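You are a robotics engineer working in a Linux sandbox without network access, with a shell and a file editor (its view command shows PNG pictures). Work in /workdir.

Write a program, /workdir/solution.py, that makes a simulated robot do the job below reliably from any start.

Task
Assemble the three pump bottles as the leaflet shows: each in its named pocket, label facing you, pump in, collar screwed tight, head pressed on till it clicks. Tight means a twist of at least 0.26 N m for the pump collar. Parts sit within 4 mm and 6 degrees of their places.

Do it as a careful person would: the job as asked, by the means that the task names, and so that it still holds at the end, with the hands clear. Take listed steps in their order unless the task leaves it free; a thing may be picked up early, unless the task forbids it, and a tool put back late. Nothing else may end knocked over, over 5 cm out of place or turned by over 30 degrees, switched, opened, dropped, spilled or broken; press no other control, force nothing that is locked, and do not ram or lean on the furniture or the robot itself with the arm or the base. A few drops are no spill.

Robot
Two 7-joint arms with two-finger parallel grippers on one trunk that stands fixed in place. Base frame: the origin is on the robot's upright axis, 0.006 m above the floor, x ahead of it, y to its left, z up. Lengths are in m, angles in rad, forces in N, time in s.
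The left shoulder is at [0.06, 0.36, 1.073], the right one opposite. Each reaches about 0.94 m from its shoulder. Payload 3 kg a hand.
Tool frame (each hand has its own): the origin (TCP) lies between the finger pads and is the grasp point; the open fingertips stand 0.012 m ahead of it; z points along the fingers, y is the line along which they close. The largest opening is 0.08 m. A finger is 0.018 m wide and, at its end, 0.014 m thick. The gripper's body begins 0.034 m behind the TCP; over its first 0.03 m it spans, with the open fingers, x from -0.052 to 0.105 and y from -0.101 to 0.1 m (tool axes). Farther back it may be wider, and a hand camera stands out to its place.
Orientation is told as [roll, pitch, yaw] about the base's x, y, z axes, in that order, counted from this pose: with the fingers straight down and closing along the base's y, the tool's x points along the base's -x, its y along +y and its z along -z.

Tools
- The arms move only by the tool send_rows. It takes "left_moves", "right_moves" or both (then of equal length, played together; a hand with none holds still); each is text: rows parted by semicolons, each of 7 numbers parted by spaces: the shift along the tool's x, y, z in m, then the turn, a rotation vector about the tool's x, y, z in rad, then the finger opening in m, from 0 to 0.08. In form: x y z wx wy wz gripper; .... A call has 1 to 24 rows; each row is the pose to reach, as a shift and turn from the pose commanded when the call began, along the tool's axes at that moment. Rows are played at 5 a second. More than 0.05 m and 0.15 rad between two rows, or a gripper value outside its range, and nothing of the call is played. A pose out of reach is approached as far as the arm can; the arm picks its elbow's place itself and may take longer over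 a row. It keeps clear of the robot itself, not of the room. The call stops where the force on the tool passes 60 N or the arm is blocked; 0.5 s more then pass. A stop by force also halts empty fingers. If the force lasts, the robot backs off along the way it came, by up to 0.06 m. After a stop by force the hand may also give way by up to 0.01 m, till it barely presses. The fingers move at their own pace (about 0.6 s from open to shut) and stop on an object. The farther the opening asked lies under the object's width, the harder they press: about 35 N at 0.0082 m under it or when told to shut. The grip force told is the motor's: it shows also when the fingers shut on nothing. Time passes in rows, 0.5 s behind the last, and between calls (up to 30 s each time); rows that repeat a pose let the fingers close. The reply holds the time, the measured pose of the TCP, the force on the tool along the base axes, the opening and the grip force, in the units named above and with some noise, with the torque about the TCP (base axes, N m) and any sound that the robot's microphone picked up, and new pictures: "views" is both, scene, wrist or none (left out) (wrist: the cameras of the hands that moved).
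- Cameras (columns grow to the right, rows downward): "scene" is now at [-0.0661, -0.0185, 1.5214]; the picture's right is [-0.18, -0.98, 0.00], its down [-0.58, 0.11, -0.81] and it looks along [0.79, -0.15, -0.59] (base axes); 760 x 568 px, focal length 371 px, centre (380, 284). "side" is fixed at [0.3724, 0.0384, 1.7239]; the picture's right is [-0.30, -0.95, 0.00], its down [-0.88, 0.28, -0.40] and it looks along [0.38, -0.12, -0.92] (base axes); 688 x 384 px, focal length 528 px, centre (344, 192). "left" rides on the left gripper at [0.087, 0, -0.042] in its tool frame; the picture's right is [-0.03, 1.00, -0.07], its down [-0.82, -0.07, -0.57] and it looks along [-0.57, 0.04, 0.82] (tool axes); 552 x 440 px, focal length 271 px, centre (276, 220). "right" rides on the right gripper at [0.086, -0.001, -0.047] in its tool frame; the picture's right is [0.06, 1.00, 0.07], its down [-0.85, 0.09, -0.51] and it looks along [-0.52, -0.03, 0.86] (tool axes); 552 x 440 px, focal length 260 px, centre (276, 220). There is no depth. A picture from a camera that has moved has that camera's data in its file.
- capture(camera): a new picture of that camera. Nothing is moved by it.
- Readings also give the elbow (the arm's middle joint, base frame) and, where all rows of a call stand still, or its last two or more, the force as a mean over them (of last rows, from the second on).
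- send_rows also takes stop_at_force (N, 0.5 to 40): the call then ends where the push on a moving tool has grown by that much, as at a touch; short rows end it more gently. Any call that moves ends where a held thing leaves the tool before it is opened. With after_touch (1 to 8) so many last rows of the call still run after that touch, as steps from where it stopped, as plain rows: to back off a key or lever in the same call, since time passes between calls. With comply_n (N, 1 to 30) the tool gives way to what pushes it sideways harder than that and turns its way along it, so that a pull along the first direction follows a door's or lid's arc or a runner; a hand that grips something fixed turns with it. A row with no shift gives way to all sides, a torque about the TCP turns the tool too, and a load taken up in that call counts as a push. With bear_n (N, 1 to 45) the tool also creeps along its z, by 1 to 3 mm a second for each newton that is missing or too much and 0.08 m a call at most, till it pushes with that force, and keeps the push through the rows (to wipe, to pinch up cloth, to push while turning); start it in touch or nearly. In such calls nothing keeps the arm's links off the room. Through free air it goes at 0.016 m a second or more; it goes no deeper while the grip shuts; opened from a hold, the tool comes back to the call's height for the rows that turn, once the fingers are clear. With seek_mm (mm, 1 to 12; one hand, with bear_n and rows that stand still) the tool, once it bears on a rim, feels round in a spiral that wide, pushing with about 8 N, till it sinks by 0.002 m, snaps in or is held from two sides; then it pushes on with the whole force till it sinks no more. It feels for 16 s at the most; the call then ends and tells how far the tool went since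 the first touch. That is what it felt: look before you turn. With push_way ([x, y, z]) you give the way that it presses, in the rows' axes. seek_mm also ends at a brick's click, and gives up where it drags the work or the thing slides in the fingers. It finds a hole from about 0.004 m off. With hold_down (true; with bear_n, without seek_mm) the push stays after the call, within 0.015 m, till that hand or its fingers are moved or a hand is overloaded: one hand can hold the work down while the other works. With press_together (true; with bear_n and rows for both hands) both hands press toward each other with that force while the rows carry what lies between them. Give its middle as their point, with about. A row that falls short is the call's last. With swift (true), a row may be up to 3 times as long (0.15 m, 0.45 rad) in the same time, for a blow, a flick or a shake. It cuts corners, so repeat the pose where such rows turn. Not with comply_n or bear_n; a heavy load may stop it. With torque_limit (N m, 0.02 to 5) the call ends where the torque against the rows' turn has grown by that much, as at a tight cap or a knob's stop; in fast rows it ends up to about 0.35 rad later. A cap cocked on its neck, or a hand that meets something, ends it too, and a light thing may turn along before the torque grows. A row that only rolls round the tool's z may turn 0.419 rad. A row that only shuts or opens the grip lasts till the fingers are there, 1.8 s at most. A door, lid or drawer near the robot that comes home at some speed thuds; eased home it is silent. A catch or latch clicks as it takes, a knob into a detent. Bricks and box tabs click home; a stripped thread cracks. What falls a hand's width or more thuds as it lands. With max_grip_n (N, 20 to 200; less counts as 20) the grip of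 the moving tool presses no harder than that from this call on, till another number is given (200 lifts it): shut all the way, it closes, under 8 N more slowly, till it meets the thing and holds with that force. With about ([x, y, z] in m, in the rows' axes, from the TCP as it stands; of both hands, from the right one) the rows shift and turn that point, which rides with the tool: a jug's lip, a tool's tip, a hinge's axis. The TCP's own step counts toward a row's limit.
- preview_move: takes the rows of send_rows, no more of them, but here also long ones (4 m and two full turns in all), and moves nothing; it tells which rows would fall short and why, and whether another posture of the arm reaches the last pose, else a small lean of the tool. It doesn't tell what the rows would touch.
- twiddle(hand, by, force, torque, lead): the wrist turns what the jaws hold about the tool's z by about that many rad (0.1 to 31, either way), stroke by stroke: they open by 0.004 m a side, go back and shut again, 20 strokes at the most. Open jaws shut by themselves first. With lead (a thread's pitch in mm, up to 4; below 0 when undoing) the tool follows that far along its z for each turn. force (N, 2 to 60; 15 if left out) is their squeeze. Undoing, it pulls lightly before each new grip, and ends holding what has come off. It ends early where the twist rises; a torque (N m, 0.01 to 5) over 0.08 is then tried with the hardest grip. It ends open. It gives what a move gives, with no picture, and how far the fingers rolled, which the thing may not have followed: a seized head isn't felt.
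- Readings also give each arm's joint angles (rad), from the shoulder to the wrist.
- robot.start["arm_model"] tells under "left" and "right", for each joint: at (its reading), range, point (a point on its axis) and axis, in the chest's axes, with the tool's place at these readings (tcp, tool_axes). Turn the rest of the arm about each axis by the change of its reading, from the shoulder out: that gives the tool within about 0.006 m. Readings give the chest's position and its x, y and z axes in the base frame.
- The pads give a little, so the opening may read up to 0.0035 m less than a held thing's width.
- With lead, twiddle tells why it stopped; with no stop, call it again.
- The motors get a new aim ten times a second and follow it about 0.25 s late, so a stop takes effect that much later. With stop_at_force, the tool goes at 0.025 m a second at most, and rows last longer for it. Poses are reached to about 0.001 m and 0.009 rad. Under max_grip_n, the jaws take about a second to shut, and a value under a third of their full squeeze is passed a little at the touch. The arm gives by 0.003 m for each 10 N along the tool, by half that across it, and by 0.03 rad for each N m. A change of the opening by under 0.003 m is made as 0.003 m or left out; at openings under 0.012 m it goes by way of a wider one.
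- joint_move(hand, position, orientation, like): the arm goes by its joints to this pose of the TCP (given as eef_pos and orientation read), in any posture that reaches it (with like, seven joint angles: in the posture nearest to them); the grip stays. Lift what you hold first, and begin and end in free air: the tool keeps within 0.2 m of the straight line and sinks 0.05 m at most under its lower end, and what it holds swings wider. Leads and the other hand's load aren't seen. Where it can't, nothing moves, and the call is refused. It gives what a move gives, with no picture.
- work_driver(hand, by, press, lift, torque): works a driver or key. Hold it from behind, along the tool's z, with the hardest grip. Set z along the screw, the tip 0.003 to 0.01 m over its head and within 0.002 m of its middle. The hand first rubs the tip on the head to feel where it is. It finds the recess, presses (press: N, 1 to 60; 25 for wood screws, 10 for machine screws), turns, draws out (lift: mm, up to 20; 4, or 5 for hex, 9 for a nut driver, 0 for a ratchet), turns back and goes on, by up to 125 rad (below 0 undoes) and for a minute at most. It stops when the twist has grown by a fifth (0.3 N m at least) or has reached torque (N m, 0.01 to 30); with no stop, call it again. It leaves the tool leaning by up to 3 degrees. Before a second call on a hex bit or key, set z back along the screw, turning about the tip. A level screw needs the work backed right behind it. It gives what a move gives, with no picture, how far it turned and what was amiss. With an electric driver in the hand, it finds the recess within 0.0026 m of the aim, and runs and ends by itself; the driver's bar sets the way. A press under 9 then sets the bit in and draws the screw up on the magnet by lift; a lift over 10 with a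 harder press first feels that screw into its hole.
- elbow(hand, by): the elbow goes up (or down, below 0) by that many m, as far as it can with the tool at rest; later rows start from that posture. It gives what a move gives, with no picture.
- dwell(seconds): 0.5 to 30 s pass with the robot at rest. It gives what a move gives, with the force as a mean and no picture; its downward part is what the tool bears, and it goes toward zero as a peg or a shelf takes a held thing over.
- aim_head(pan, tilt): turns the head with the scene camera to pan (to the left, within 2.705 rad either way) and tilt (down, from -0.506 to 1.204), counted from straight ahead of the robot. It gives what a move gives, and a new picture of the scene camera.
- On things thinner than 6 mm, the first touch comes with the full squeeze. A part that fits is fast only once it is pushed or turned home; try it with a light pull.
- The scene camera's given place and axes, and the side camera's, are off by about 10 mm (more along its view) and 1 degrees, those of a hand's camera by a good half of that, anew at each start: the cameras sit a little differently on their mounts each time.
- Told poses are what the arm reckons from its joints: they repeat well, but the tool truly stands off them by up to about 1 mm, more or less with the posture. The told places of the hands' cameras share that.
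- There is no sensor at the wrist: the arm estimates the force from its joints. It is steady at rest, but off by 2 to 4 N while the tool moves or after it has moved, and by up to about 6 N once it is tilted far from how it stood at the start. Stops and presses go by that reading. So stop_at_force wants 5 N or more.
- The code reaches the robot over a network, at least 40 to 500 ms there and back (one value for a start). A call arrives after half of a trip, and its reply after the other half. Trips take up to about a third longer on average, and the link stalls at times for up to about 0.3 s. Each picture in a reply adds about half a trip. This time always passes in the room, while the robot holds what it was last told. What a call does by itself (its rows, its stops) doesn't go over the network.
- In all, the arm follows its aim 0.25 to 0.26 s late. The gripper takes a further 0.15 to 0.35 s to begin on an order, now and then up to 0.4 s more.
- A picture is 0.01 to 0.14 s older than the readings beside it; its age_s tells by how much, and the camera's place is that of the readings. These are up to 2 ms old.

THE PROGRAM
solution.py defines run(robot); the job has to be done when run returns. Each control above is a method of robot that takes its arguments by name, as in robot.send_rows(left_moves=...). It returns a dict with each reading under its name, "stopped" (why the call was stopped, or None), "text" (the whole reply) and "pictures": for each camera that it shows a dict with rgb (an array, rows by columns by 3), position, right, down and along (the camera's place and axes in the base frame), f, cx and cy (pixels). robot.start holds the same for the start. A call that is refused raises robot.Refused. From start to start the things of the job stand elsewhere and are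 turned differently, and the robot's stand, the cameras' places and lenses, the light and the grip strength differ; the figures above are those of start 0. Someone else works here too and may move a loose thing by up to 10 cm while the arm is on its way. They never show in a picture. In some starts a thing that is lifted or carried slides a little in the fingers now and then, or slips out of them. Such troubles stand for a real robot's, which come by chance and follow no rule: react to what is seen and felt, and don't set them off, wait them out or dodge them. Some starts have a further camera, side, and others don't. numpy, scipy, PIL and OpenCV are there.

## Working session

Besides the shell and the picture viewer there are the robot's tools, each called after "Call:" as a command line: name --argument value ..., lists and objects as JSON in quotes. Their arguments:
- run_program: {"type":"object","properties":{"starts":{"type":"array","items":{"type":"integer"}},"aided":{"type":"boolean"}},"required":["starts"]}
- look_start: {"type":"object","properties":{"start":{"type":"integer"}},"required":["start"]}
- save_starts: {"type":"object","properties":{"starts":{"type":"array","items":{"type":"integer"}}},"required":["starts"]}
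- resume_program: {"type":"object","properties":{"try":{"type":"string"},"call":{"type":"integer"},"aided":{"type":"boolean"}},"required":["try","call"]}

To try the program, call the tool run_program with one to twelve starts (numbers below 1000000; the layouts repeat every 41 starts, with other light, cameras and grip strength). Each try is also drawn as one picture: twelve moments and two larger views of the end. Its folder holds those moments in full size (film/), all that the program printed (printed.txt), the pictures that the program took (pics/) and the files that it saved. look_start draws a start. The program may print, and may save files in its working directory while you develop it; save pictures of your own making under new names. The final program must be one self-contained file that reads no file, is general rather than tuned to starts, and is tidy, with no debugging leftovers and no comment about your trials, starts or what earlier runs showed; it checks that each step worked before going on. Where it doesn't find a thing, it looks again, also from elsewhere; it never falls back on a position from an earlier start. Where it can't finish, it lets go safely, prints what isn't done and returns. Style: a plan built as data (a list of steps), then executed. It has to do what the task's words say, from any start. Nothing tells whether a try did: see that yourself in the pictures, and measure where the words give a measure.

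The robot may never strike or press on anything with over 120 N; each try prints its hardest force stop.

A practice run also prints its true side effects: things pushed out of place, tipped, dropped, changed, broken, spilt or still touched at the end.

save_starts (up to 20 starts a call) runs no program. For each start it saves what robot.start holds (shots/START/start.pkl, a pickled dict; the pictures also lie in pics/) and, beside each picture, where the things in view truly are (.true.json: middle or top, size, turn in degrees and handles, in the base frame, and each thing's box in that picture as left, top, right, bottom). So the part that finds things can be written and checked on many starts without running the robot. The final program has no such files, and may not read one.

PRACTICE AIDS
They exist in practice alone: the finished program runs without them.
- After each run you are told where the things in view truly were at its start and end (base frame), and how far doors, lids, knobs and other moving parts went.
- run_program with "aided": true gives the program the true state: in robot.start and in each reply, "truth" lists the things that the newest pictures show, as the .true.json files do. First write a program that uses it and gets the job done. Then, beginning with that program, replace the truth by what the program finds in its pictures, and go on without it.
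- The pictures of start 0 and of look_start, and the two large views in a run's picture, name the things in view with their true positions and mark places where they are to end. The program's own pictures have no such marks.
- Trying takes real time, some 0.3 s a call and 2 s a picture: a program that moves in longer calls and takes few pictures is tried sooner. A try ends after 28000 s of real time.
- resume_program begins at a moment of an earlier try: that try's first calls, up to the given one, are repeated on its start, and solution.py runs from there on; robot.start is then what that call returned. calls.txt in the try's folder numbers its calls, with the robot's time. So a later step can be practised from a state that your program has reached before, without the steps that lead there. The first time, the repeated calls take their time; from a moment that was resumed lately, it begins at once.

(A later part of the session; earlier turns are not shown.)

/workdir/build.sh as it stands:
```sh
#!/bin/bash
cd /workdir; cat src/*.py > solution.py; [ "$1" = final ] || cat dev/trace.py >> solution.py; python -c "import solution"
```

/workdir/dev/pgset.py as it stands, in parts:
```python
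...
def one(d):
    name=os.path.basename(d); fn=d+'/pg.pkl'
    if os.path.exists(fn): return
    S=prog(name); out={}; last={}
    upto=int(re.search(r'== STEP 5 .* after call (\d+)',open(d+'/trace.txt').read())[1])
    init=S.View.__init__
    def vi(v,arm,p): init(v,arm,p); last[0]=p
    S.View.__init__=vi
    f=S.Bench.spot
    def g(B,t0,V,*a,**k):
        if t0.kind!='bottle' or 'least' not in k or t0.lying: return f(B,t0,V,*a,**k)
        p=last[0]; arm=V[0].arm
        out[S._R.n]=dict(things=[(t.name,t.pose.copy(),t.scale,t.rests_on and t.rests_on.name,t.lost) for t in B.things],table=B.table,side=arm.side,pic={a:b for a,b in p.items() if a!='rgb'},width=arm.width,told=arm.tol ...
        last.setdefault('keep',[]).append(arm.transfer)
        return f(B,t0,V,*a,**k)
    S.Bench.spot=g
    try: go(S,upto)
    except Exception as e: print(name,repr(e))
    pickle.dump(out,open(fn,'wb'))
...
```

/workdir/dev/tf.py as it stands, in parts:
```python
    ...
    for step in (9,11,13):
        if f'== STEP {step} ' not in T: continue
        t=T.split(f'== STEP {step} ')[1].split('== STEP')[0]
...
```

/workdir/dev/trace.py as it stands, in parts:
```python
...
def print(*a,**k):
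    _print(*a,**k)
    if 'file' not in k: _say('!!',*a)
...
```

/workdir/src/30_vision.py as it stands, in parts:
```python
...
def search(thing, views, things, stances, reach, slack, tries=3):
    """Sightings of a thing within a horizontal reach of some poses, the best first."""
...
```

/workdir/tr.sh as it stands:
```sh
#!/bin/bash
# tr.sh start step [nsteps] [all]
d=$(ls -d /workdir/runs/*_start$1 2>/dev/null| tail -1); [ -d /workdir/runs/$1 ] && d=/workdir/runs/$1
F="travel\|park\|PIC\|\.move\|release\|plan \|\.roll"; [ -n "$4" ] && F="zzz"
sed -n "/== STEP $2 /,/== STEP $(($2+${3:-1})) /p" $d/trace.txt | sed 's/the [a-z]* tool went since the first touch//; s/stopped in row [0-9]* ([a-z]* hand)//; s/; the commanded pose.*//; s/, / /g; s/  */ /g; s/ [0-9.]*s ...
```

View /workdir/view/a.png

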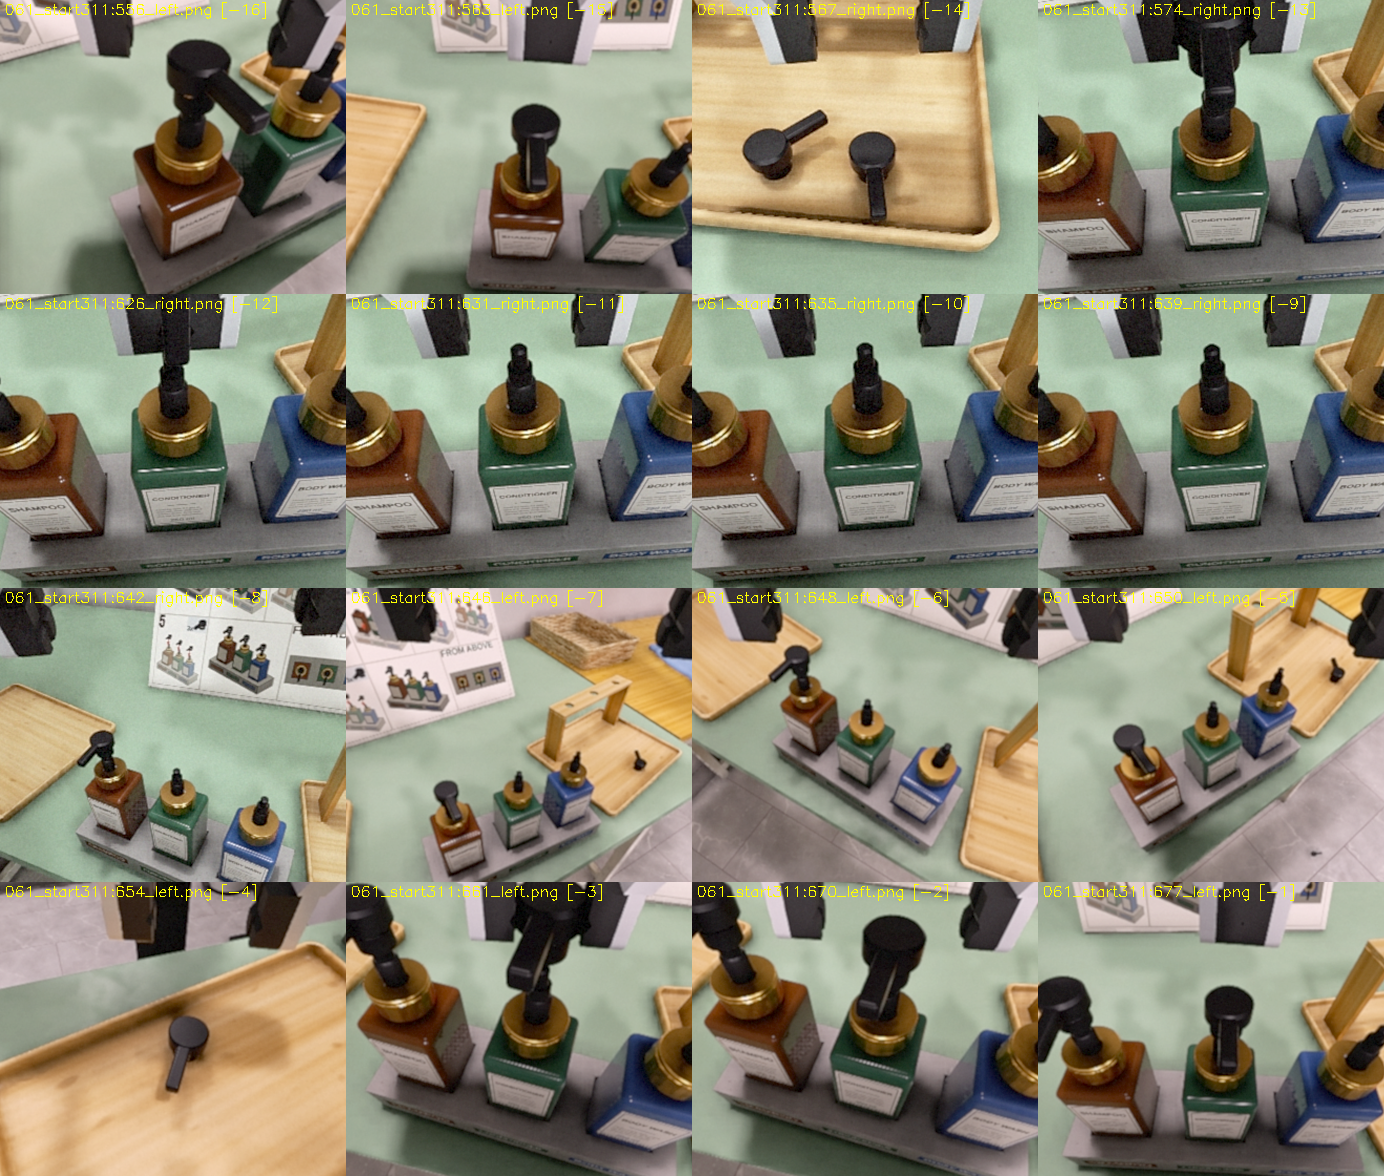

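```bash
cd /workdir && ./build.sh && cat dev/trace.py
```

```text
# ======== dev only
import pickle as _pk, time as _tm, traceback as _tb, sys as _sys
np.set_printoptions(precision=4,suppress=True,linewidth=200)
class _T:
    n=0; clock=0; truth=[]; f=None; log=[]; job=None
def _say(*a):
    if _T.f: print(*a,file=_T.f,flush=True)
def _where():
    f=_sys._getframe(2); o=[]
    while f:
        n=f.f_code.co_name
        if n in('carry_out','run'): break
        if n not in('send','play','w') and n[0] not in '<_': o.append(n)
        f=f.f_back
    return '.'.join(o[:3][::-1])
class _Proxy:
    def __init__(s,r): s.r=r; s.start=r.start; s.Refused=r.Refused
    def __getattr__(s,name):
        def call(**k):
            if globals().get('_DROP') and name=='send_rows': _drop(k)
            try: r=getattr(s.r,name)(**k)
            except s.Refused as e: _T.log.append((name,str(e))); _say('REFUSED',e); raise
            _T.n+=1
            _T.log.append((name,{**r,'pictures':{c:{a:b for a,b in p.items() if a!='rgb'} for c,p in r.get('pictures',{}).items()}}))
            if name=='capture': _T.truth=r.get('truth') or []; _say(_T.n,'PIC',k['camera'],_where()); return r
            h=k.get('hand') or('left' if 'left_moves' in k else 'right'); _T.clock=r['clock']
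            ex=[l[:110] for l in r['text'].split('\n') if not l.startswith(('clock','left_','right_','chest','stops so far','head pan','left joints','right joints'))]
            ex=['TOUCH' if 'the push' in e or 'by as much' in e else e for e in ex]
            _say(_T.n,r['clock'],h[0],_where(),r[h+'_eef_pos'],r[h+'_orientation'],'F',r[h+'_ft_force'],'M',r[h+'_moment'][2],'w',r[h+'_width'],round(r[h+'_finger_force']),*ex)
            return r
        return call
_dropped=set()
def _drop(k):
    arm=next((a for a in _T.job.arms if a.held and a.side+'_moves' in k),None)
    f=_sys._getframe(); names=[]
    while f: names.append(f.f_code.co_name); f=f.f_back
    if not arm or arm.held.kind not in _DROP or arm.held.name in _dropped or 'present' not in names: return
    _dropped.add(arm.held.name); rows=[r.split() for r in k[arm.side+'_moves'].split(';')]
    at=np.random.default_rng(int(_T.clock*10)).integers(len(rows)); rows=(rows+[list(rows[-1]) for _ in range(9)])[:min(at+9,24)]
    for r in rows[at:at+3]: r[6]='%.4f'%min(.08,arm.width+.012)
    for i in range(at+7,len(rows)): rows[i]=rows[at+6]
    k[arm.side+'_moves']='; '.join(' '.join(r) for r in rows); _say('DROP',arm.held.name,at,len(rows))
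_KEY={'holder':'holder','bottle':'bottle','pump':'dip','collar':'collar','head':'head','tray':'pump tray'}
_MID={'holder':(0,0,.018),'bottle':(0,0,.058),'pump':(0,0,-.036),'collar':(0,0,.0085),'head':(0,-.01275,.011),'tray':(0,0,.06)}
def _err(t):
    c=t.to_base(_MID[t.kind]); C=[x for x in _T.truth if (t.name.split()[0] if t.kind=='bottle' else _KEY[t.kind]) in x['name']]
    if not C: return 'no truth'
    x=min(C,key=lambda x:norm(c-x['centre']))
    return 'err %s yaw %.0f tilt %.0f/%s'%(((c-x['centre'])*1e3).round(1),np.degrees(wrap(yaw_of(t.pose)-np.radians(x['yaw']))) if t.shape.period else 0,np.degrees(tilt_of(t.pose)),x['tilt'])
def _wrap(o,name,after=None,before=None):
    f=o[name] if isinstance(o,dict) else getattr(o,name)
    def w(*a,**k):
        b=before(*a) if before else None; t=_tm.process_time(); r=f(*a,**k)
        if after: after(r,b,_tm.process_time()-t,*a)
        return r
    o.__setitem__(name,w) if isinstance(o,dict) else setattr(o,name,w)
_wrap(Bench,'spot',lambda r,b,dt,s,t,*a:_say('   spot',t.name,r,'%.2f'%t.agreement,'moved',((t.at-b[:3,3])*1e3).round(1),'%.1f'%np.degrees(wrap(yaw_of(t.pose)-yaw_of(b))),_err(t),'%.1fs'%dt),lambda s,t,*a:t.pose)
def _ih(r,b,dt,s,arm,v):
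    d=arm.held_pose@inverse(b); _say('   inhand',arm.held.name,'%.2f'%arm.held.agreement,(d[:3,3]*1e3).round(1),np.degrees(turn_of(d)).round(1),_err(arm.held),'%.1fs'%dt)
_wrap(Bench,'spot_in_hand',_ih,lambda s,arm,v:arm.held_pose)
_wrap(Bench,'set_height',lambda r,b,dt,s,h,v:_say('   table %.4f seen %.4f scale %.3f'%(h,b,s.scale),[round(x['size'][0]/(.26 if 'holder' in x['name'] else .27),3) for x in _T.truth if 'holder' in x['name'] or x['name']=='pump tray'],*[a.mount_error*1e3 for a in _T.job.arms]),lambda s,h,v:s.table)
_wrap(Bench,'read_label',lambda r,b,dt,s,t,v:_say('   label',t.name,r.round(1)))
_wrap(Bench,'read_plates',lambda r,b,dt,s,v:_say('   plates',r[0].round(1),r[1]))
_wrap(globals(),'plan_transfer',lambda r,b,dt,B,A,p,*a:_say('   plan',p.name,r and '%s cost %.1f lean %.1f at %s way %s'%(r.arm.side,r.cost,tilt_of(r.tool@FINGERS_DOWN),r.tool[:3,3],r.way.round(1)),'%.1fs'%dt))
_wrap(Bench,'spot_on_axis',lambda r,b,dt,s,t,f,v:_say('   axis',t.name,'%.2f'%r.agreement,((r.at-f[:3,3])*1e3).round(1),'%.1f'%np.degrees(yaw_of(inverse(f)@r.pose)),_err(r)))
def _fi(r,b,dt,t,*a):
    if _sys._getframe(2).f_code.co_name=='inspect': _say('   final',t.name,'%.2f'%r.agreement,((r.at-t.at)*1e3).round(1),'%.1f'%np.degrees(yaw_of(inverse(_T.job.bench.holder.pose)@r.pose)),_err(r))
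_wrap(globals(),'fitted',_fi)
def _step(job,step):
    _T.job=job; _say('== STEP',PLAN.index(step),step.what,'after call',_T.n)
    if not globals().get('_REPLAY'): _save(job,'state_%02d.pkl'%PLAN.index(step))
def _shapes(): return {'h':HOLDER,'p':PUMP,'c':COLLAR,'d':HEAD,'t':PUMP_TRAY,**BOTTLES,**{k:v for k,v in globals().items() if isinstance(v,type) and v.__module__==Job.__module__}}
def _save(job,fn):
    K={id(v):k for k,v in _shapes().items()}
    class P(_pk.Pickler):
        def persistent_id(s,o): return 'robot' if isinstance(o,_Proxy) else 'reply' if isinstance(o,dict) and 'pictures' in o else K.get(id(o))
    try: P(open(fn,'wb')).dump(job.__dict__)
    except Exception as e: _say('no state',e)
def _load(fn,robot):
    class U(_pk.Unpickler):
        def persistent_load(s,k): return robot if k=='robot' else robot.start if k=='reply' else _shapes()[k]
    job=Job.__new__(Job); job.__dict__.update(U(fn).load()); job.bench.__dict__.setdefault('bottle_spots',np.array([t.at for t in job.bench.things if t.kind=='bottle' and not t.rests_on]).reshape(-1,3)); return job
_wrap(globals(),'carry_out',None,_step)
_print=print
def print(*a,**k):
    _print(*a,**k)
    if 'file' not in k: _say('!!',*a)
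_run=run
def run(robot):
    _T.f=_T.f or open('trace.txt','w')
    try:
        if globals().get('_STATE'):
            import io,base64,zlib
            job=_load(io.BytesIO(zlib.decompress(base64.b64decode(_STATE))),_Proxy(robot))
            job.glances=itertools.cycle((0,.4,-.4))
            for a in job.arms: a.wary=a.steadying=False; job.__dict__.setdefault('holder_slides',False); a.gate=tool_pose((.56,.42*a.sign,1.1)); a.aim=a.pose; a.opening=0. if a.held else min(a.width,.08)
            if globals().get('_EXTRA'): _T.job=job; _EXTRA(job)
            for step in PLAN[_FROM:_TO]:
                if not carry_out(job,step): break
        else:
            if globals().get('_TO'): del PLAN[_TO:]
            _run(_Proxy(robot))
    except Exception:
        if globals().get('_REPLAY'): raise
        print(_tb.format_exc()[-700:])
    finally:
        if not globals().get('_REPLAY'): _pk.dump((dict(robot.start),_T.log),open('log.pkl','wb'))
    print('clock',_T.clock,'calls',_T.n,'cpu %.0f'%_tm.process_time())
```

Call:
run_program --starts '[311,314]'

```text
start 311: the program ran to its end; ended at 1035 s after 621 calls; force stops 1, the hardest at 60 N; side effects: none; picture: runs/062_start311/film.png
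truly, at the start (base frame, m): stone bottle holder middle [0.759, 0.211, 0.761], turned -94.0 degrees; brown shampoo bottle middle [0.613, 0.458, 0.804], turned 134.0 degrees; pump with dip tube middle [0.771, 0.005, 0.823], turned -84.0 degrees; green conditioner bottle middle [0.642, 0.608, 0.804], turned -107.0 degrees; pump with dip tube middle [0.791, -0.063, 0.823], turned 33.0 degrees; blue body wash bottle middle [0.746, 0.52, 0.804], turned -164.0 degrees; pump with dip tube middle [0.812, -0.13, 0.823], turned -156.0 degrees; pump collar middle [0.723, -0.002, 0.757], turned 158.0 degrees; pump head middle [0.664, -0.046, 0.759], turned -18.0 degrees; pump collar middle [0.727, -0.058, 0.757], turned 50.0 degrees; pump head middle [0.679, -0.119, 0.759], turned 62.0 degrees; pump collar middle [0.754, -0.121, 0.757], turned -63.0 degrees; pump head middle [0.676, -0.169, 0.759], turned -62.0 degrees; pump tray middle [0.733, -0.081, 0.801], turned -73.0 degrees
truly, at the end (base frame, m): stone bottle holder middle [0.615, 0.166, 0.761], turned -85.0 degrees; brown shampoo bottle middle [0.608, 0.245, 0.808], turned -84.0 degrees; pump with dip tube middle [0.623, 0.087, 0.829], turned -54.0 degrees; green conditioner bottle middle [0.615, 0.165, 0.808], turned -85.0 degrees; pump with dip tube middle [0.608, 0.244, 0.829], turned 61.0 degrees; blue body wash bottle middle [0.623, 0.087, 0.808], turned -83.0 degrees; pump with dip tube middle [0.615, 0.166, 0.829], turned -140.0 degrees; pump collar middle [0.623, 0.087, 0.859], turned -110.0 degrees; pump head middle [0.611, 0.086, 0.898], turned -82.0 degrees; pump collar middle [0.608, 0.245, 0.859], turned 144.0 degrees; pump head middle [0.596, 0.243, 0.898], turned -82.0 degrees; pump collar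 middle [0.615, 0.165, 0.859], turned 18.0 degrees; pump head middle [0.603, 0.165, 0.898], turned -85.0 degrees
Trying to check the finished set: a spout had to be turned.
The three bottles are assembled.
clock 1035.3 calls 621 cpu 89

start 314: the program ran to its end; ended at 904 s after 509 calls; force stops 0; side effects: none; picture: runs/062_start314/film.png
truly, at the start (base frame, m): stone bottle holder middle [0.758, 0.249, 0.748], turned 157.0 degrees; brown shampoo bottle middle [0.754, 0.548, 0.79], turned -31.0 degrees; pump with dip tube middle [0.761, -0.009, 0.809], turned 82.0 degrees; green conditioner bottle middle [0.649, 0.607, 0.79], turned 97.0 degrees; pump with dip tube middle [0.773, -0.078, 0.809], turned 144.0 degrees; blue body wash bottle middle [0.635, 0.461, 0.79], turned 97.0 degrees; pump with dip tube middle [0.785, -0.147, 0.809], turned -22.0 degrees; pump collar middle [0.713, -0.012, 0.743], turned -73.0 degrees; pump head middle [0.615, -0.044, 0.746], turned 25.0 degrees; pump collar middle [0.708, -0.074, 0.743], turned -36.0 degrees; pump head middle [0.645, -0.121, 0.746], turned -144.0 degrees; pump collar middle [0.733, -0.146, 0.743], turned 141.0 degrees; pump head middle [0.664, -0.168, 0.746], turned -47.0 degrees; pump tray middle [0.713, -0.088, 0.787], turned -80.0 degrees; bottle tray middle [0.709, 0.537, 0.739], turned -95.0 degrees
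truly, at the end (base frame, m): stone bottle holder middle [0.621, 0.164, 0.748], turned -84.0 degrees; brown shampoo bottle middle [0.613, 0.242, 0.794], turned -85.0 degrees; pump with dip tube middle [0.613, 0.243, 0.815], turned 100.0 degrees; green conditioner bottle middle [0.621, 0.165, 0.794], turned -84.0 degrees; pump with dip tube middle [0.621, 0.165, 0.815], turned 179.0 degrees; blue body wash bottle middle [0.63, 0.087, 0.794], turned -84.0 degrees; pump with dip tube middle [0.63, 0.087, 0.815], turned -3.0 degrees; pump collar middle [0.63, 0.087, 0.845], turned -44.0 degrees; pump head middle [0.618, 0.086, 0.884], turned -83.0 degrees; pump collar middle [0.613, 0.242, 0.845], turned 6.0 degrees; pump head middle [0.601, 0.241, 0.884], turned -84.0 degrees; pump collar middle [0.621, 0.165, 0.845], turned -130.0 degrees; pump head middle [0.609, 0.163, 0.884], turned -84.0 degrees
The three bottles are assembled.
clock 903.6 calls 509 cpu 84
```

```bash
cd /workdir && ./tr.sh 311 14 | head -70; ./tr.sh 311 17 | head -40
```

```text
== STEP 14 put the left head on after call 435
440 spot third head True 0.81 moved [ 0. -0. 0.] -0.0 no truth
442 724.1 l take.reach.feel [0.6684 -0.1131 0.7667] [-0.002 0.197 2.899] F [-2.5 3.7 1.5] M -0.23 w 0.0325 0
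443 725.4 l bring.take.grip [0.6685 -0.1133 0.7671] [-0.002 0.199 2.899] F [-2.4 3.3 2.4] M -0.23 w 0.0224 43
447 inhand third head 0.50 [-0.5 -0.6 2.6] [-0. -0. 0.] no truth
447 spot holder True 0.68 moved [-0.3 0.2 0. ] -0.2 no truth
447 spot brown bottle True 0.64 moved [0.6 0.4 0. ] 0.0 no truth
451 741.5 l push_onto_stem.touch.feel [0.6076 0.2495 0.917] [-0.001 0.197 0.339] F [1.7 0.5 3.7] M -0.08 w 0.0221 43 TOUCH
453 744.6 l push_onto_stem.touch.feel [0.6086 0.245 0.916] [-0.001 0.197 0.339] F [-1.0 3.2 3.9] M 0.0 w 0.0221 43 TOUCH
454 748.7 l push_onto_stem.shove.feel [0.6078 0.2452 0.9075] [-0.01 0.19 0.337] F [-0.9 0.3 1.5] M -0.01 w 0.0221 43 heard: snap TOUCH
457 spot holder True 0.71 moved [-0.1 0.3 0. ] 0.2 no truth
 axis third head 0.70 [-0. 0.1 0.2] 1.4 no truth
== STEP 15 press the left head home after call 458
== STEP 17 put the middle head on after call 464
468 spot first head True 0.74 moved [0. 0. 0.] 0.0 no truth
470 776.9 r take.reach.feel [0.6876 -0.1647 0.7681] [0.004 -0.005 0.489] F [0.1 0.9 -2.5] M 0.22 w 0.0325 0
471 778.2 r bring.take.grip [0.6875 -0.1647 0.7681] [0.004 -0.005 0.489] F [0.1 1.0 -2.6] M 0.22 w 0.0224 43
474 inhand first head 0.53 [ 0. -0.4 0.3] [ 0. -0. 0.] no truth
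474 spot holder True 0.69 moved [ 0.4 -0.1 0. ] 0.2 no truth
474 spot green bottle True 0.70 moved [1.2 0.4 0. ] 0.0 no truth
478 789.9 r push_onto_stem.touch.feel [0.6156 0.1703 0.9158] [0.011 -0.011 0.094] F [0.0 -0.5 -0.6] M 0.27 w 0.0224 43 TOUCH
480 792.9 r push_onto_stem.touch.feel [0.6169 0.1661 0.9154] [0.0 -0.003 0.094] F [-1.0 -0.1 0.5] M 0.27 w 0.0224 43 TOUCH
482 796.0 r push_onto_stem.touch.feel [0.6151 0.1657 0.9151] [0.0 -0.003 0.094] F [0.3 0.6 0.1] M 0.26 w 0.0224 43 TOUCH
484 799.1 r push_onto_stem.touch.feel [0.6166 0.1653 0.9151] [0.009 -0.002 0.085] F [-0.4 0.4 0.7] M 0.18 w 0.0224 44 TOUCH
486 802.4 r push_onto_stem.touch.feel [0.6162 0.1648 0.9149] [0.002 -0.011 0.095] F [1.0 -0.4 1.4] M 0.1 w 0.0224 43 TOUCH
488 805.4 r push_onto_stem.touch.feel [0.6155 0.1657 0.915] [0.009 -0.002 0.094] F [-1.4 0.1 0.2] M 0.32 w 0.0224 43 TOUCH
490 808.5 r push_onto_stem.touch.feel [0.6146 0.1639 0.9156] [0.0 -0.001 0.094] F [0.5 -0.6 -0.1] M 0.14 w 0.0224 43 TOUCH
492 811.8 r push_onto_stem.touch.feel [0.6143 0.167 0.9153] [0.004 -0.016 0.093] F [-0.3 0.6 -1.7] M 0.21 w 0.0224 43 TOUCH
494 814.8 r push_onto_stem.touch.feel [0.6135 0.1657 0.9155] [0.001 0.002 0.093] F [1.1 -0.4 0.3] M 0.18 w 0.0224 43 TOUCH
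496 818.0 r push_onto_stem.touch.feel [0.6177 0.164 0.9159] [0.007 -0.002 0.093] F [0.8 0.6 -0.1] M 0.28 w 0.0224 43 TOUCH
498 821.0 r push_onto_stem.touch.feel [0.6175 0.167 0.9154] [0.007 -0.002 0.093] F [0.3 -0.5 0.4] M 0.15 w 0.0224 44 TOUCH
500 824.1 r push_onto_stem.touch.feel [0.6189 0.1653 0.9158] [0.002 -0.007 0.093] F [0.7 -0.7 -0.6] M 0.07 w 0.0224 43 TOUCH
502 827.1 r push_onto_stem.touch.feel [0.6134 0.164 0.9157] [0.002 -0.007 0.093] F [-0.4 -0.6 -1.2] M 0.16 w 0.0224 43 TOUCH
504 830.1 r push_onto_stem.touch.feel [0.6128 0.1666 0.9157] [0.002 -0.007 0.093] F [1.4 -0.2 -0.3] M 0.31 w 0.0224 43 TOUCH
506 833.3 r push_onto_stem.touch.feel [0.619 0.1645 0.9156] [0.002 -0.007 0.093] F [-1.0 -0.8 -2.4] M 0.13 w 0.0224 43 TOUCH
508 836.3 r push_onto_stem.touch.feel [0.618 0.1667 0.9155] [0.01 -0.006 0.093] F [2.5 0.3 -0.3] M 0.23 w 0.0224 42 TOUCH
510 839.5 r push_onto_stem.touch.feel [0.6128 0.1654 0.9157] [0.002 0.002 0.093] F [-0.8 0.3 -1.3] M 0.23 w 0.0224 43 TOUCH
512 842.7 r push_onto_stem.touch.feel [0.6196 0.1656 0.9158] [0.002 -0.007 0.093] F [-1.1 0.4 0.5] M 0.17 w 0.0224 43 TOUCH
514 845.6 r push_onto_stem.touch.feel [0.6132 0.1632 0.9156] [0.002 -0.007 0.093] F [-1.2 0.3 0.0] M 0.24 w 0.0224 43 TOUCH
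516 848.4 r push_onto_stem.touch.feel [0.612 0.1657 0.9156] [0.011 -0.005 0.092] F [0.1 1.5 -1.3] M 0.29 w 0.0224 43 TOUCH
518 851.5 r push_onto_stem.touch.feel [0.62 0.1649 0.9157] [0.002 -0.007 0.093] F [0.4 -0.2 -0.8] M 0.21 w 0.0224 43 TOUCH
520 854.5 r push_onto_stem.touch.feel [0.6188 0.1669 0.9157] [0.002 -0.007 0.093] F [-1.1 0.5 -0.5] M 0.28 w 0.0224 43 TOUCH
522 857.8 r push_onto_stem.touch.feel [0.6168 0.1654 0.915] [0.007 -0.002 0.093] F [-0.6 -1.3 0.1] M 0.23 w 0.0224 43 TOUCH
523 862.5 r push_onto_stem.shove.feel [0.6164 0.1651 0.9061] [0.012 -0.008 0.094] F [-0.3 -1.0 0.3] M 0.14 w 0.0221 43 heard: snap TOUCH
526 spot holder True 0.71 moved [ 0. -0.3 0. ] 0.1 no truth
 axis first head 0.66 [-0. 0.1 0.7] -0.2 no truth
== STEP 18 press the middle head home after call 527
```

```bash
cd /workdir && cat src/16_parts.py | sed -n 1,140p; sed -n '/class Handling/,/^def handling_of/p' src/50_plan.py; ls dev
```

```text
# ---------------------------------------------------------------- the kit and the hand
# Nominal sizes; the kit's true scale is measured. A part's front is its -y.

POCKET_PITCH, POCKET_FLOOR, HOLDER_TOP = 0.084, 0.010, 0.036
BOTTLE_TOP, STEM_TOP, PUMP_GRIP, TUBE_LENGTH = 0.116, 0.036, 0.0175, 0.108
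TRAY_FLOOR, RACK_LINE, RACK_TOP = 0.005, 0.065, 0.120
NECK_WIDTH, COLLAR_WIDTH, COLLAR_LOOSE, COLLAR_TIGHT, THREAD_PITCH = 0.0274, 0.036, 0.0054, 0.0123, 0.0033
NECK_FLATS = ALL_ROUND[1::2]
HEAD_WIDTH, HEAD_GRIP, HEAD_TOP, HEAD_DEPTH = 0.025, 0.019, 0.022, 0.0093
FINGERTIP = 0.012
COLOURS = ("brown", "green", "blue")
ROW, SIDES = (-1, 0, 1), (-1, 1)

HOLDER = Shape(box(0.2596, 0.0916, 0.0007, HOLDER_TOP, "pale"),
               *(box(0.0533, 0.0533, HOLDER_TOP, HOLDER_TOP, "black", x=place * POCKET_PITCH) for place in ROW),
               period=np.pi)
BOTTLES = {colour: Shape(box(0.052, 0.052, 0, 0.1, colour, rounding=0.006), rod(0.0137, 0.1, 0.1155),
                         rod(0.0091, BOTTLE_TOP, BOTTLE_TOP, "black"), period=np.pi / 2, tip=np.pi / 2)
           for colour in COLOURS}
PUMP = Shape(rod(0.0024, -TUBE_LENGTH, -0.04), rod(0.0075, -0.032, 0), rod(0.0134, 0, 0.002, "pale"),
             rod(0.0066, 0.002, 0.0188, "black"), rod(0.0054, 0.018, 0.027, "black"),
             rod(0.0034, 0.026, 0.0352, "black"), period=0)
COLLAR = Shape(rod(0.018, 0, 0.017, "brass"), rod(0.0071, 0.017, 0.017, "black"), period=0)
HEAD = Shape(rod(0.009, 0.0005, 0.012, "black"), rod(0.0125, 0.012, 0.02, "black"),
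             rod(0.0105, 0.02, HEAD_TOP, "black"), box(0.008, 0.03, 0.0145, 0.0214, "black", y=-0.023, rounding=0.0015),
             tip=0.46)
PUMP_TRAY = Shape(box(0.27, 0.23, 0.0135, 0.0135, "wood"), box(0.22, 0.04, 0.114, RACK_TOP, "wood", y=RACK_LINE),
                  *(box(0.008, 0.04, TRAY_FLOOR, 0.114, x=side * 0.106, y=RACK_LINE) for side in SIDES),
                  *(box(0.005, 0.23, 0, 0.016, None, x=side * 0.1325) for side in SIDES),
                  *(box(0.27, 0.005, 0, 0.016, None, y=side * 0.1125) for side in SIDES))

HAND_BODY = (box(0.044, 0.208, -0.100, -0.034), box(0.064, 0.07, -0.105, -0.06),
             box(0.032, 0.034, -0.080, -0.043, x=-0.036), box(0.04, 0.028, -0.085, -0.046, x=0.1),
             box(0.07, 0.028, -0.095, -0.070, x=0.055), box(0.06, 0.18, -0.135, -0.100),
             *(Prism(radius * level(np.arange(8) * np.pi / 4)[:, :2], low, high, "plain")
               for radius, low, high in ((0.048, -0.18, -0.105), (0.06, -0.27, -0.18))))
HAND_CORNERS = np.array([(x, side * y, z) for side in SIDES for x, y, z in (
    (0.009, 0.03, 0.012), (-0.009, 0.03, 0.012), (0.022, 0.104, -0.034), (-0.022, 0.104, -0.034),
    (0.12, 0.014, -0.046), (-0.052, 0.017, -0.043), (0.055, 0.04, -0.27), (-0.055, 0.04, -0.27))])


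@functools.lru_cache(maxsize=None)
def fingers_at(opening):
    return [box(width, thickness, low, high, y=side * (opening + thickness) / 2) for side in SIDES
            for width, thickness, low, high in ((0.018, 0.015, -0.008, 0.012), (0.021, 0.027, -0.034, -0.008))]
class Handling:
    """How a part is held, how far it rises to come free, and how far it sinks to its seat."""
    holds: list
    spare_opening: float
    lift: float
    entry: float
    lean_cost: float
    slants: tuple = (0,)
    proud: float = 0.004


def handling_of(part):
a1.py
at.py
b1.py
b2.py
b3.py
base.py
c1.py
c2.py
c3.py
c4.py
c5.py
c6.py
c7.py
collect.py
dry.py
dryb.py
e1.py
e22.py
e23.py
e24.py
e25.py
e26.py
e27.py
e28.py
e29.py
e30.py
e31.py
ed.py
el.py
el2.py
fac.py
fb.py
final_061.py
fs.py
fs2.py
gap.py
h1.py
h2.py
h3.py
hh.py
hy.py
ih.py
ihev.py
ihset.py
lib.py
lint.py
maps.py
mont.py
mover.py
mv.py
p1.py
p2.py
p3.py
pf.py
pgev.py
pgset.py
pic.py
pk.py
q1.py
q10.py
q11.py
q12.py
q13.py
q2.py
q2x.py
q3.py
q4.py
q5.py
q6.py
q7.py
q8.py
q9.py
rp.py
rq.py
sc.py
st.py
stats.py
stats2.py
sv.py
t1.py
t2.py
t3.py
t4.py
t5.py
t6.py
te.py
tf.py
tn.py
trace.py
ts.py
tt.py
tv.py
v1.py
v2.py
v3.py
v4.py
v5.py
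v6.py
v7.py
v8.py
v9.py
wall.py
x1.py
x_off.py
x_turn.py
```

```bash
cd /workdir && cat > dev/hs.py <<'E'
"""hs.py prefix...: head insertions"""
import sys,re,glob,numpy as np
allrows=[]
for p in sys.argv[1:]:
  for d in sorted(glob.glob(f'/workdir/runs/{p}_start*')):
    try: T=open(d+'/trace.txt').read()
    except: continue
    k=re.search(r'scale (\S+)',T); k=k and k[1]
    out=[]
    for step in (14,17,20):
        if f'== STEP {step} ' not in T: continue
        t=T.split(f'== STEP {step} ')[1].split('== STEP')[0]; o=''; rim=None; n=0; last=None; dep=[]
        for l in t.split('\n'):
            m=re.match(r'\d+ \S+ (.) (\S*) \[(.*?)\] \[(.*?)\] F \[(.*?)\] M \S+ w (\S+) (\d+)(.*)',l)
            if l.startswith('!!'): o+=' !'+l.split('head ')[-1][:14]; rim=None
            if not m: continue
            z=float(m[3].split(',')[2])*1e3
            if 'touch.feel' in m[2]:
                if rim is None: rim=z; dep=[]; g=m[7]; w0=float(m[6]); lean=np.hypot(*map(float,m[4].split(',')[:2])); o+=' %s%.1f'%(m[1],lean)
                else: dep.append(rim-z)
            if 'shove' in m[2]:
                if dep: o+=' n%d d%.1f'%(len(dep),dep[-1]); dep=[]
                o+=' S%.1f%s'%(rim-z,'*' if 'snap' in m[8] else '')+(' w%.0f'%((float(m[6])-w0)*1e3) if abs(float(m[6])-w0)>.0012 else '')
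            if 'pulls_along.move' in m[2]: o+=' pull'; rim=None
            if 'pulls_along.feel' in m[2]: o+='+'
        out.append(o)
    if out: print(d.split('/')[-1].replace('_start',':'),'k',k,'g',g,'|'.join(out))
E
python dev/hs.py 04? 05? 06?
```

```text
040:215 k None g 36  r0.0 n22 d0.5 S10.8*
041:215 k None g 35  r0.0 n22 d0.2 S32.7 w-15 !does not click !does not sit i r0.3 n22 d0.1 S15.4 !does not click !does not sit i !to its place. !!! clock 1060.
042:252 k 0.975 g 59  r0.3 n1 d1.7 S8.7*| r0.0 n1 d1.9 S8.8*| l0.0 n1 d1.3 S8.8*
042:253 k 1.064 g 53  l0.3 n1 d1.6 S9.2*| l0.0 n1 d1.4 S10.9*| r0.0 n1 d1.9 S10.0*
042:254 k 1.032 g 56  r0.0 n1 d1.5 S9.4*| r0.0 n1 d1.8 S9.4*| r0.1 n1 d1.4 S11.9*
042:255 k 0.935 g 45  r0.0 n2 d1.0 S8.8*| r0.0 n1 d0.7 S1.3 S1.3 !does not click !on: the finger r0.4 n1 d1.3 S29.3 w-3 !does not click !does not sit i r0.2 !does not meet  !home; point th !!! clock 1005.
042:256 k 0.928 g 55  r0.0 n1 d1.8 S8.4*| r0.2 n1 d1.9 S8.4*| r0.0 n1 d2.1 S8.4*
042:257 k 1.065 g 33  l0.3 n1 d2.9 S12.8*| r0.1 n1 d4.2 S13.0*| r0.2 n1 d2.1 S12.8*
042:258 k 1.027 g 33  !on: the left h !on: the left h !on: the holder !on: the holder !on: the holder !home; point th !!! clock 1079.
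042:259 k 1.010 g 53  r0.0 n1 d1.2 S9.9*| r0.0 n1 d1.7 S12.7*| l0.1 n1 d1.0 S10.1*
042:260 k 0.982 g 63  l0.0 n1 d5.2 S8.8*| r0.0 n1 d1.8 S9.1*| r0.0 n1 d1.3 S8.9*
042:261 k 0.956 g 52  r0.0 n1 d1.2 S8.5*| r0.0 n1 d0.8 S10.8*| r0.0 n1 d1.1 S12.2*
042:262 k 1.001 g 52  !on: there is n !on: there is n !on: there is n !on: there is n !on: there is n !home; point th !!! clock 891.9
042:263 k 0.937 g 49  l0.0 n1 d0.8 S6.3 !does not click !on: the left h !on: the left h !on: the left h !on: the left h !home; point th !!! clock 869.6
046:263 k None g 49  l0.0 n1 d1.0 S8.2* pull+| r0.0 n1 d1.1 S8.5* pull+| l0.0 n4 d1.3 S8.5* pull+
047:255 k 0.936 g 45  r0.0 n2 d0.9 S8.6*| r0.0 n22 d0.4 S9.0*| r0.0 n22 d1.0 S9.0*
047:258 k 1.028 g 64  l0.0 n1 d1.4 S9.2*| r0.2 n1 d1.7 S9.0*| r0.0 n1 d1.3 S9.4*
047:264 k 0.928 g 46  r0.0 n1 d3.8 S12.2*| r0.0 n1 d4.1 S13.7*| r0.0 n22 d0.3 S12.8*
047:265 k 0.952 g 34  l0.0 n1 d1.1 S12.7*| r0.0 n3 d1.0 S12.1*| r0.0 n1 d1.3 S15.5*
047:266 k 1.060 g 57  l0.0 n1 d1.2 S9.4*| r0.0 n1 d1.7 S9.4*| r0.0 n1 d1.7 S2.7 S9.4 pull+
047:267 k 0.970 g 32  r0.0 n1 d1.4 S8.8*| !on: the finger r0.3 n1 d1.9 S8.8*| r0.0 n1 d1.0 S3.5*
047:268 k 0.937 g 43  r0.0 n1 d1.5 S1.8 S1.9 pull+| r0.2 n1 d1.3 S8.4*| l0.0 n1 d1.7 S8.4*
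047:269 k 1.005 g 43  r0.1 n1 d2.1 S9.2*| r0.0 n1 d1.9 S9.4*| r0.0 n1 d2.0 S9.6*
048:262 k None g 66  l0.3 n1 d2.2 S9.0* !does not sit i !!! clock 860.3
050:245 k 0.975 g 58  l0.0 n1 d1.0 S8.8*| l0.0 n1 d1.6 S8.6*| l0.0 n1 d3.8 S9.0*
050:258 k 1.026 g 64  r0.2 n1 d0.9 S9.0*| r0.3 n1 d1.6 S9.2*| r0.0 n1 d2.4 S9.3* !does not sit i
050:269 k 1.005 g 43  r0.0 n1 d2.1 S8.9*| r0.0 n1 d2.4 S9.1*| r0.0 n1 d1.5 S9.5*
050:270 k 0.939 g 40  l0.0 n1 d1.2 S8.3*| r0.0 n1 d0.9 S8.5*| r0.1 n1 d1.8 S8.3*
050:271 k 1.058 g 54  r0.0 n1 d1.1 S9.7*| r0.0 n1 d2.1 S9.7*| r0.0 n1 d1.8 S9.6*
050:272 k 1.075 g 55  r0.1 n3 d3.7 S12.8*| r0.0 n1 d2.0 S10.7*| r0.2 n1 d3.0 S10.8*
050:273 k 0.934 g 54  l0.0 n1 d1.3 S8.5*| r0.0 n22 d0.3 S8.6*| r0.0 n23 d0.4 S8.4*
050:274 k 0.932 g 55  r0.0 n1 d1.1 S8.4*| l0.0 n1 d1.5 S8.0*| r0.0 n1 d1.0 S1.8 S2.3 pull+
051:275 k 0.941 g 60  r0.0 n3 d0.9 S7.3*| r0.3 n22 d0.1 S10.6*| r0.0 n22 d0.1 S12.3*
051:276 k 0.965 g 39  l0.0 n2 d1.5 S8.7*| r0.0 n1 d3.1 S8.9*| r0.4 n1 d1.5 S8.3*
051:278 k 0.970 g 33  r0.0 n1 d2.3 S11.9*| r0.0 n1 d2.7 S12.6*| r0.0 n1 d2.6 S17.9*
051:279 k 1.025 g 38  r0.1 n1 d2.4 S9.2*| r0.1 n1 d1.3 S9.8*| r0.1 n1 d1.6 S14.0*
051:280 k 1.064 g 44  r0.0 n1 d1.5 S9.6*| l0.2 n1 d3.0 S9.8*| r0.0 n1 d1.5 S10.1*
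051:281 k 0.995 g 54  l0.0 n1 d2.5 S8.7*| r0.0 n1 d1.9 S8.9*| l0.0 n3 d2.1 S8.9*
051:282 k 0.960 g 54  r0.2 n1 d8.7 S8.7 pull+| r0.0 n1 d1.1 S8.7*| r0.0 n1 d5.4 S8.4*
051:283 k 1.038 g 33  r0.0 n1 d1.3 S10.9*| l0.1 n1 d2.1 S12.8*| r0.0 n1 d1.4 S12.9*
051:284 k 0.930 g 54  r0.0 n1 d1.7 S9.0* !does not sit i| r0.0 n1 d1.2 S13.0*| r0.0 n1 d2.4 S12.0*
051:285 k 1.065 g 41  r0.1 n1 d2.3 S9.2*| l0.0 n1 d2.5 S9.4*| r0.0 n1 d4.0 S9.5*
051:286 k 0.976 g 65  l0.0 n1 d1.2 S8.8*| l0.0 n1 d1.7 S8.7*| l0.1 n1 d1.2 S8.8*
055:278 k 0.971 g 33  r0.0 n1 d1.5 S12.6*| r0.1 n1 d1.8 S15.0*| r0.0 n1 d1.9 S17.7*
055:287 k 0.923 g 34  r0.0 n22 d0.0 S8.4*| r0.0 n22 d0.4 S8.4*| r0.0 n22 d0.5 S8.5*
055:288 k 0.948 g 59  r0.0 n1 d2.0 S8.8*| r0.0 n1 d1.9 S8.3*| r0.0 n1 d1.1 S8.4*
055:289 k 0.940 g 50  r0.0 n1 d1.6 S8.5*| r0.1 n1 d1.0 S1.7 S2.4 pull+| r0.0 n1 d1.6 S8.3*
055:290 k 0.953 g 33  r0.0 n1 d1.4 S8.3*| r0.4 n1 d1.9 S8.4*| r0.0 n1 d2.5 S8.4*
055:291 k 1.050 g 52  l0.0 n1 d1.7 S9.6*| r0.0 n1 d3.2 S9.7*| r0.0 n1 d2.3 S9.3*
055:292 k 1.030 g 68  r0.0 n1 d1.8 S9.7*| r0.0 n1 d1.2 S9.2*| r0.0 n1 d1.6 S9.4*
055:293 k 0.976 g 38  r0.3 n1 d2.0 S11.8*| r0.3 n1 d1.7 S11.4*| l0.0 n1 d1.8 S19.4*
055:294 k 1.066 g 60  l0.3 n1 d1.4 S9.5*| l0.0 n1 d2.2 S9.7*| r0.0 n1 d0.9 S9.8*
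055:295 k 1.032 g 35  r0.0 n1 d5.3 S13.2*| r0.0 n1 d9.1 S12.1 pull+| r0.0 n1 d9.2 S13.0 pull+
055:296 k 0.938 g 52  r0.0 n1 d1.7 S8.3*| r0.0 n3 d0.9 S8.3*| r0.0 n1 d1.7 S8.4*
055:297 k 0.927 g 52  r0.0 n2 d1.0 S8.7*| r0.2 n1 d1.4 S8.6*| r0.0 n1 d3.8 S8.6*
060:298 k 1.064 g 65  l0.3 n2 d1.0 S9.7*| r0.1 n2 d1.1 S9.5*| r0.3 n1 d1.4 S9.6*
060:299 k 1.026 g 52  r0.3 n1 d1.2 S9.5*| r0.0 n1 d1.4 S9.4*| r0.0 n1 d1.4 S9.6* !does not sit i
060:300 k 1.012 g 59  r0.0 n1 d1.4 S9.2*| r0.0 n1 d1.8 S9.2*| l0.1 n1 d1.4 S9.1*
060:301 k 0.988 g 66  l0.0 n1 d1.3 S8.8*| r0.0 n1 d1.6 S8.9*| r0.0 n1 d2.7 S8.9*
060:302 k 0.955 g 60  r0.0 n1 d4.1 S8.4*| r0.0 n1 d1.1 S8.6*| r0.0 n1 d1.6 S8.8*
060:303 k 0.997 g 39  l0.3 n1 d1.2 S9.1* !does not sit i| r0.1 n1 d1.6 S9.0*| r0.0 n1 d3.6 S9.4*
060:304 k 0.937 g 46  l0.0 n1 d2.2 S8.6*| r0.0 n5 d1.0 S8.6*| !on: the finger r0.0 n18 d0.9 S0.9 S0.9 pull r0.0 n4 d0.3 S0.1 S0.2 pull r0.0 !does not go on r0.0 n1 d1.0 S1.6 S1.7 pull r0.0 n21 d1.0 S9.0* !does not sit i
060:305 k 0.925 g 48  r0.0 n1 d2.4 S8.2*| !on: the finger r0.0 n1 d2.0 S8.1*| r0.0 n1 d8.2 S8.3 pull+
060:306 k 0.953 g 68  l0.1 n1 d1.5 S8.4*| r0.1 n1 d1.7 S8.7*| r0.2 n1 d0.9 S1.7 S2.3 pull+
060:307 k 1.061 g 66  l0.0 n1 d0.9 S10.5*| r0.0 n1 d4.4 S9.8*| r0.0 n2 d1.0 S11.2*
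060:308 k 0.969 g 50  r0.0 n3 d1.1 S8.9*| r0.0 n1 d1.3 S9.0*| r0.0 n1 d1.2 S8.8*
060:309 k 0.936 g 38  r0.0 n1 d1.0 S9.0*| r0.0 n1 d1.1 S9.2*| l0.0 n1 d1.3 S10.8*
062:311 k 0.938 g 43  l0.2 n1 d1.0 S9.5*| r0.0 n22 d0.8 S9.7*| r0.1 n22 d0.5 S8.5*
062:314 k 0.934 g 63  l0.0 n1 d1.6 S8.4*| r0.0 n1 d2.3 S8.4*| r0.0 n1 d1.3 S8.9*
```

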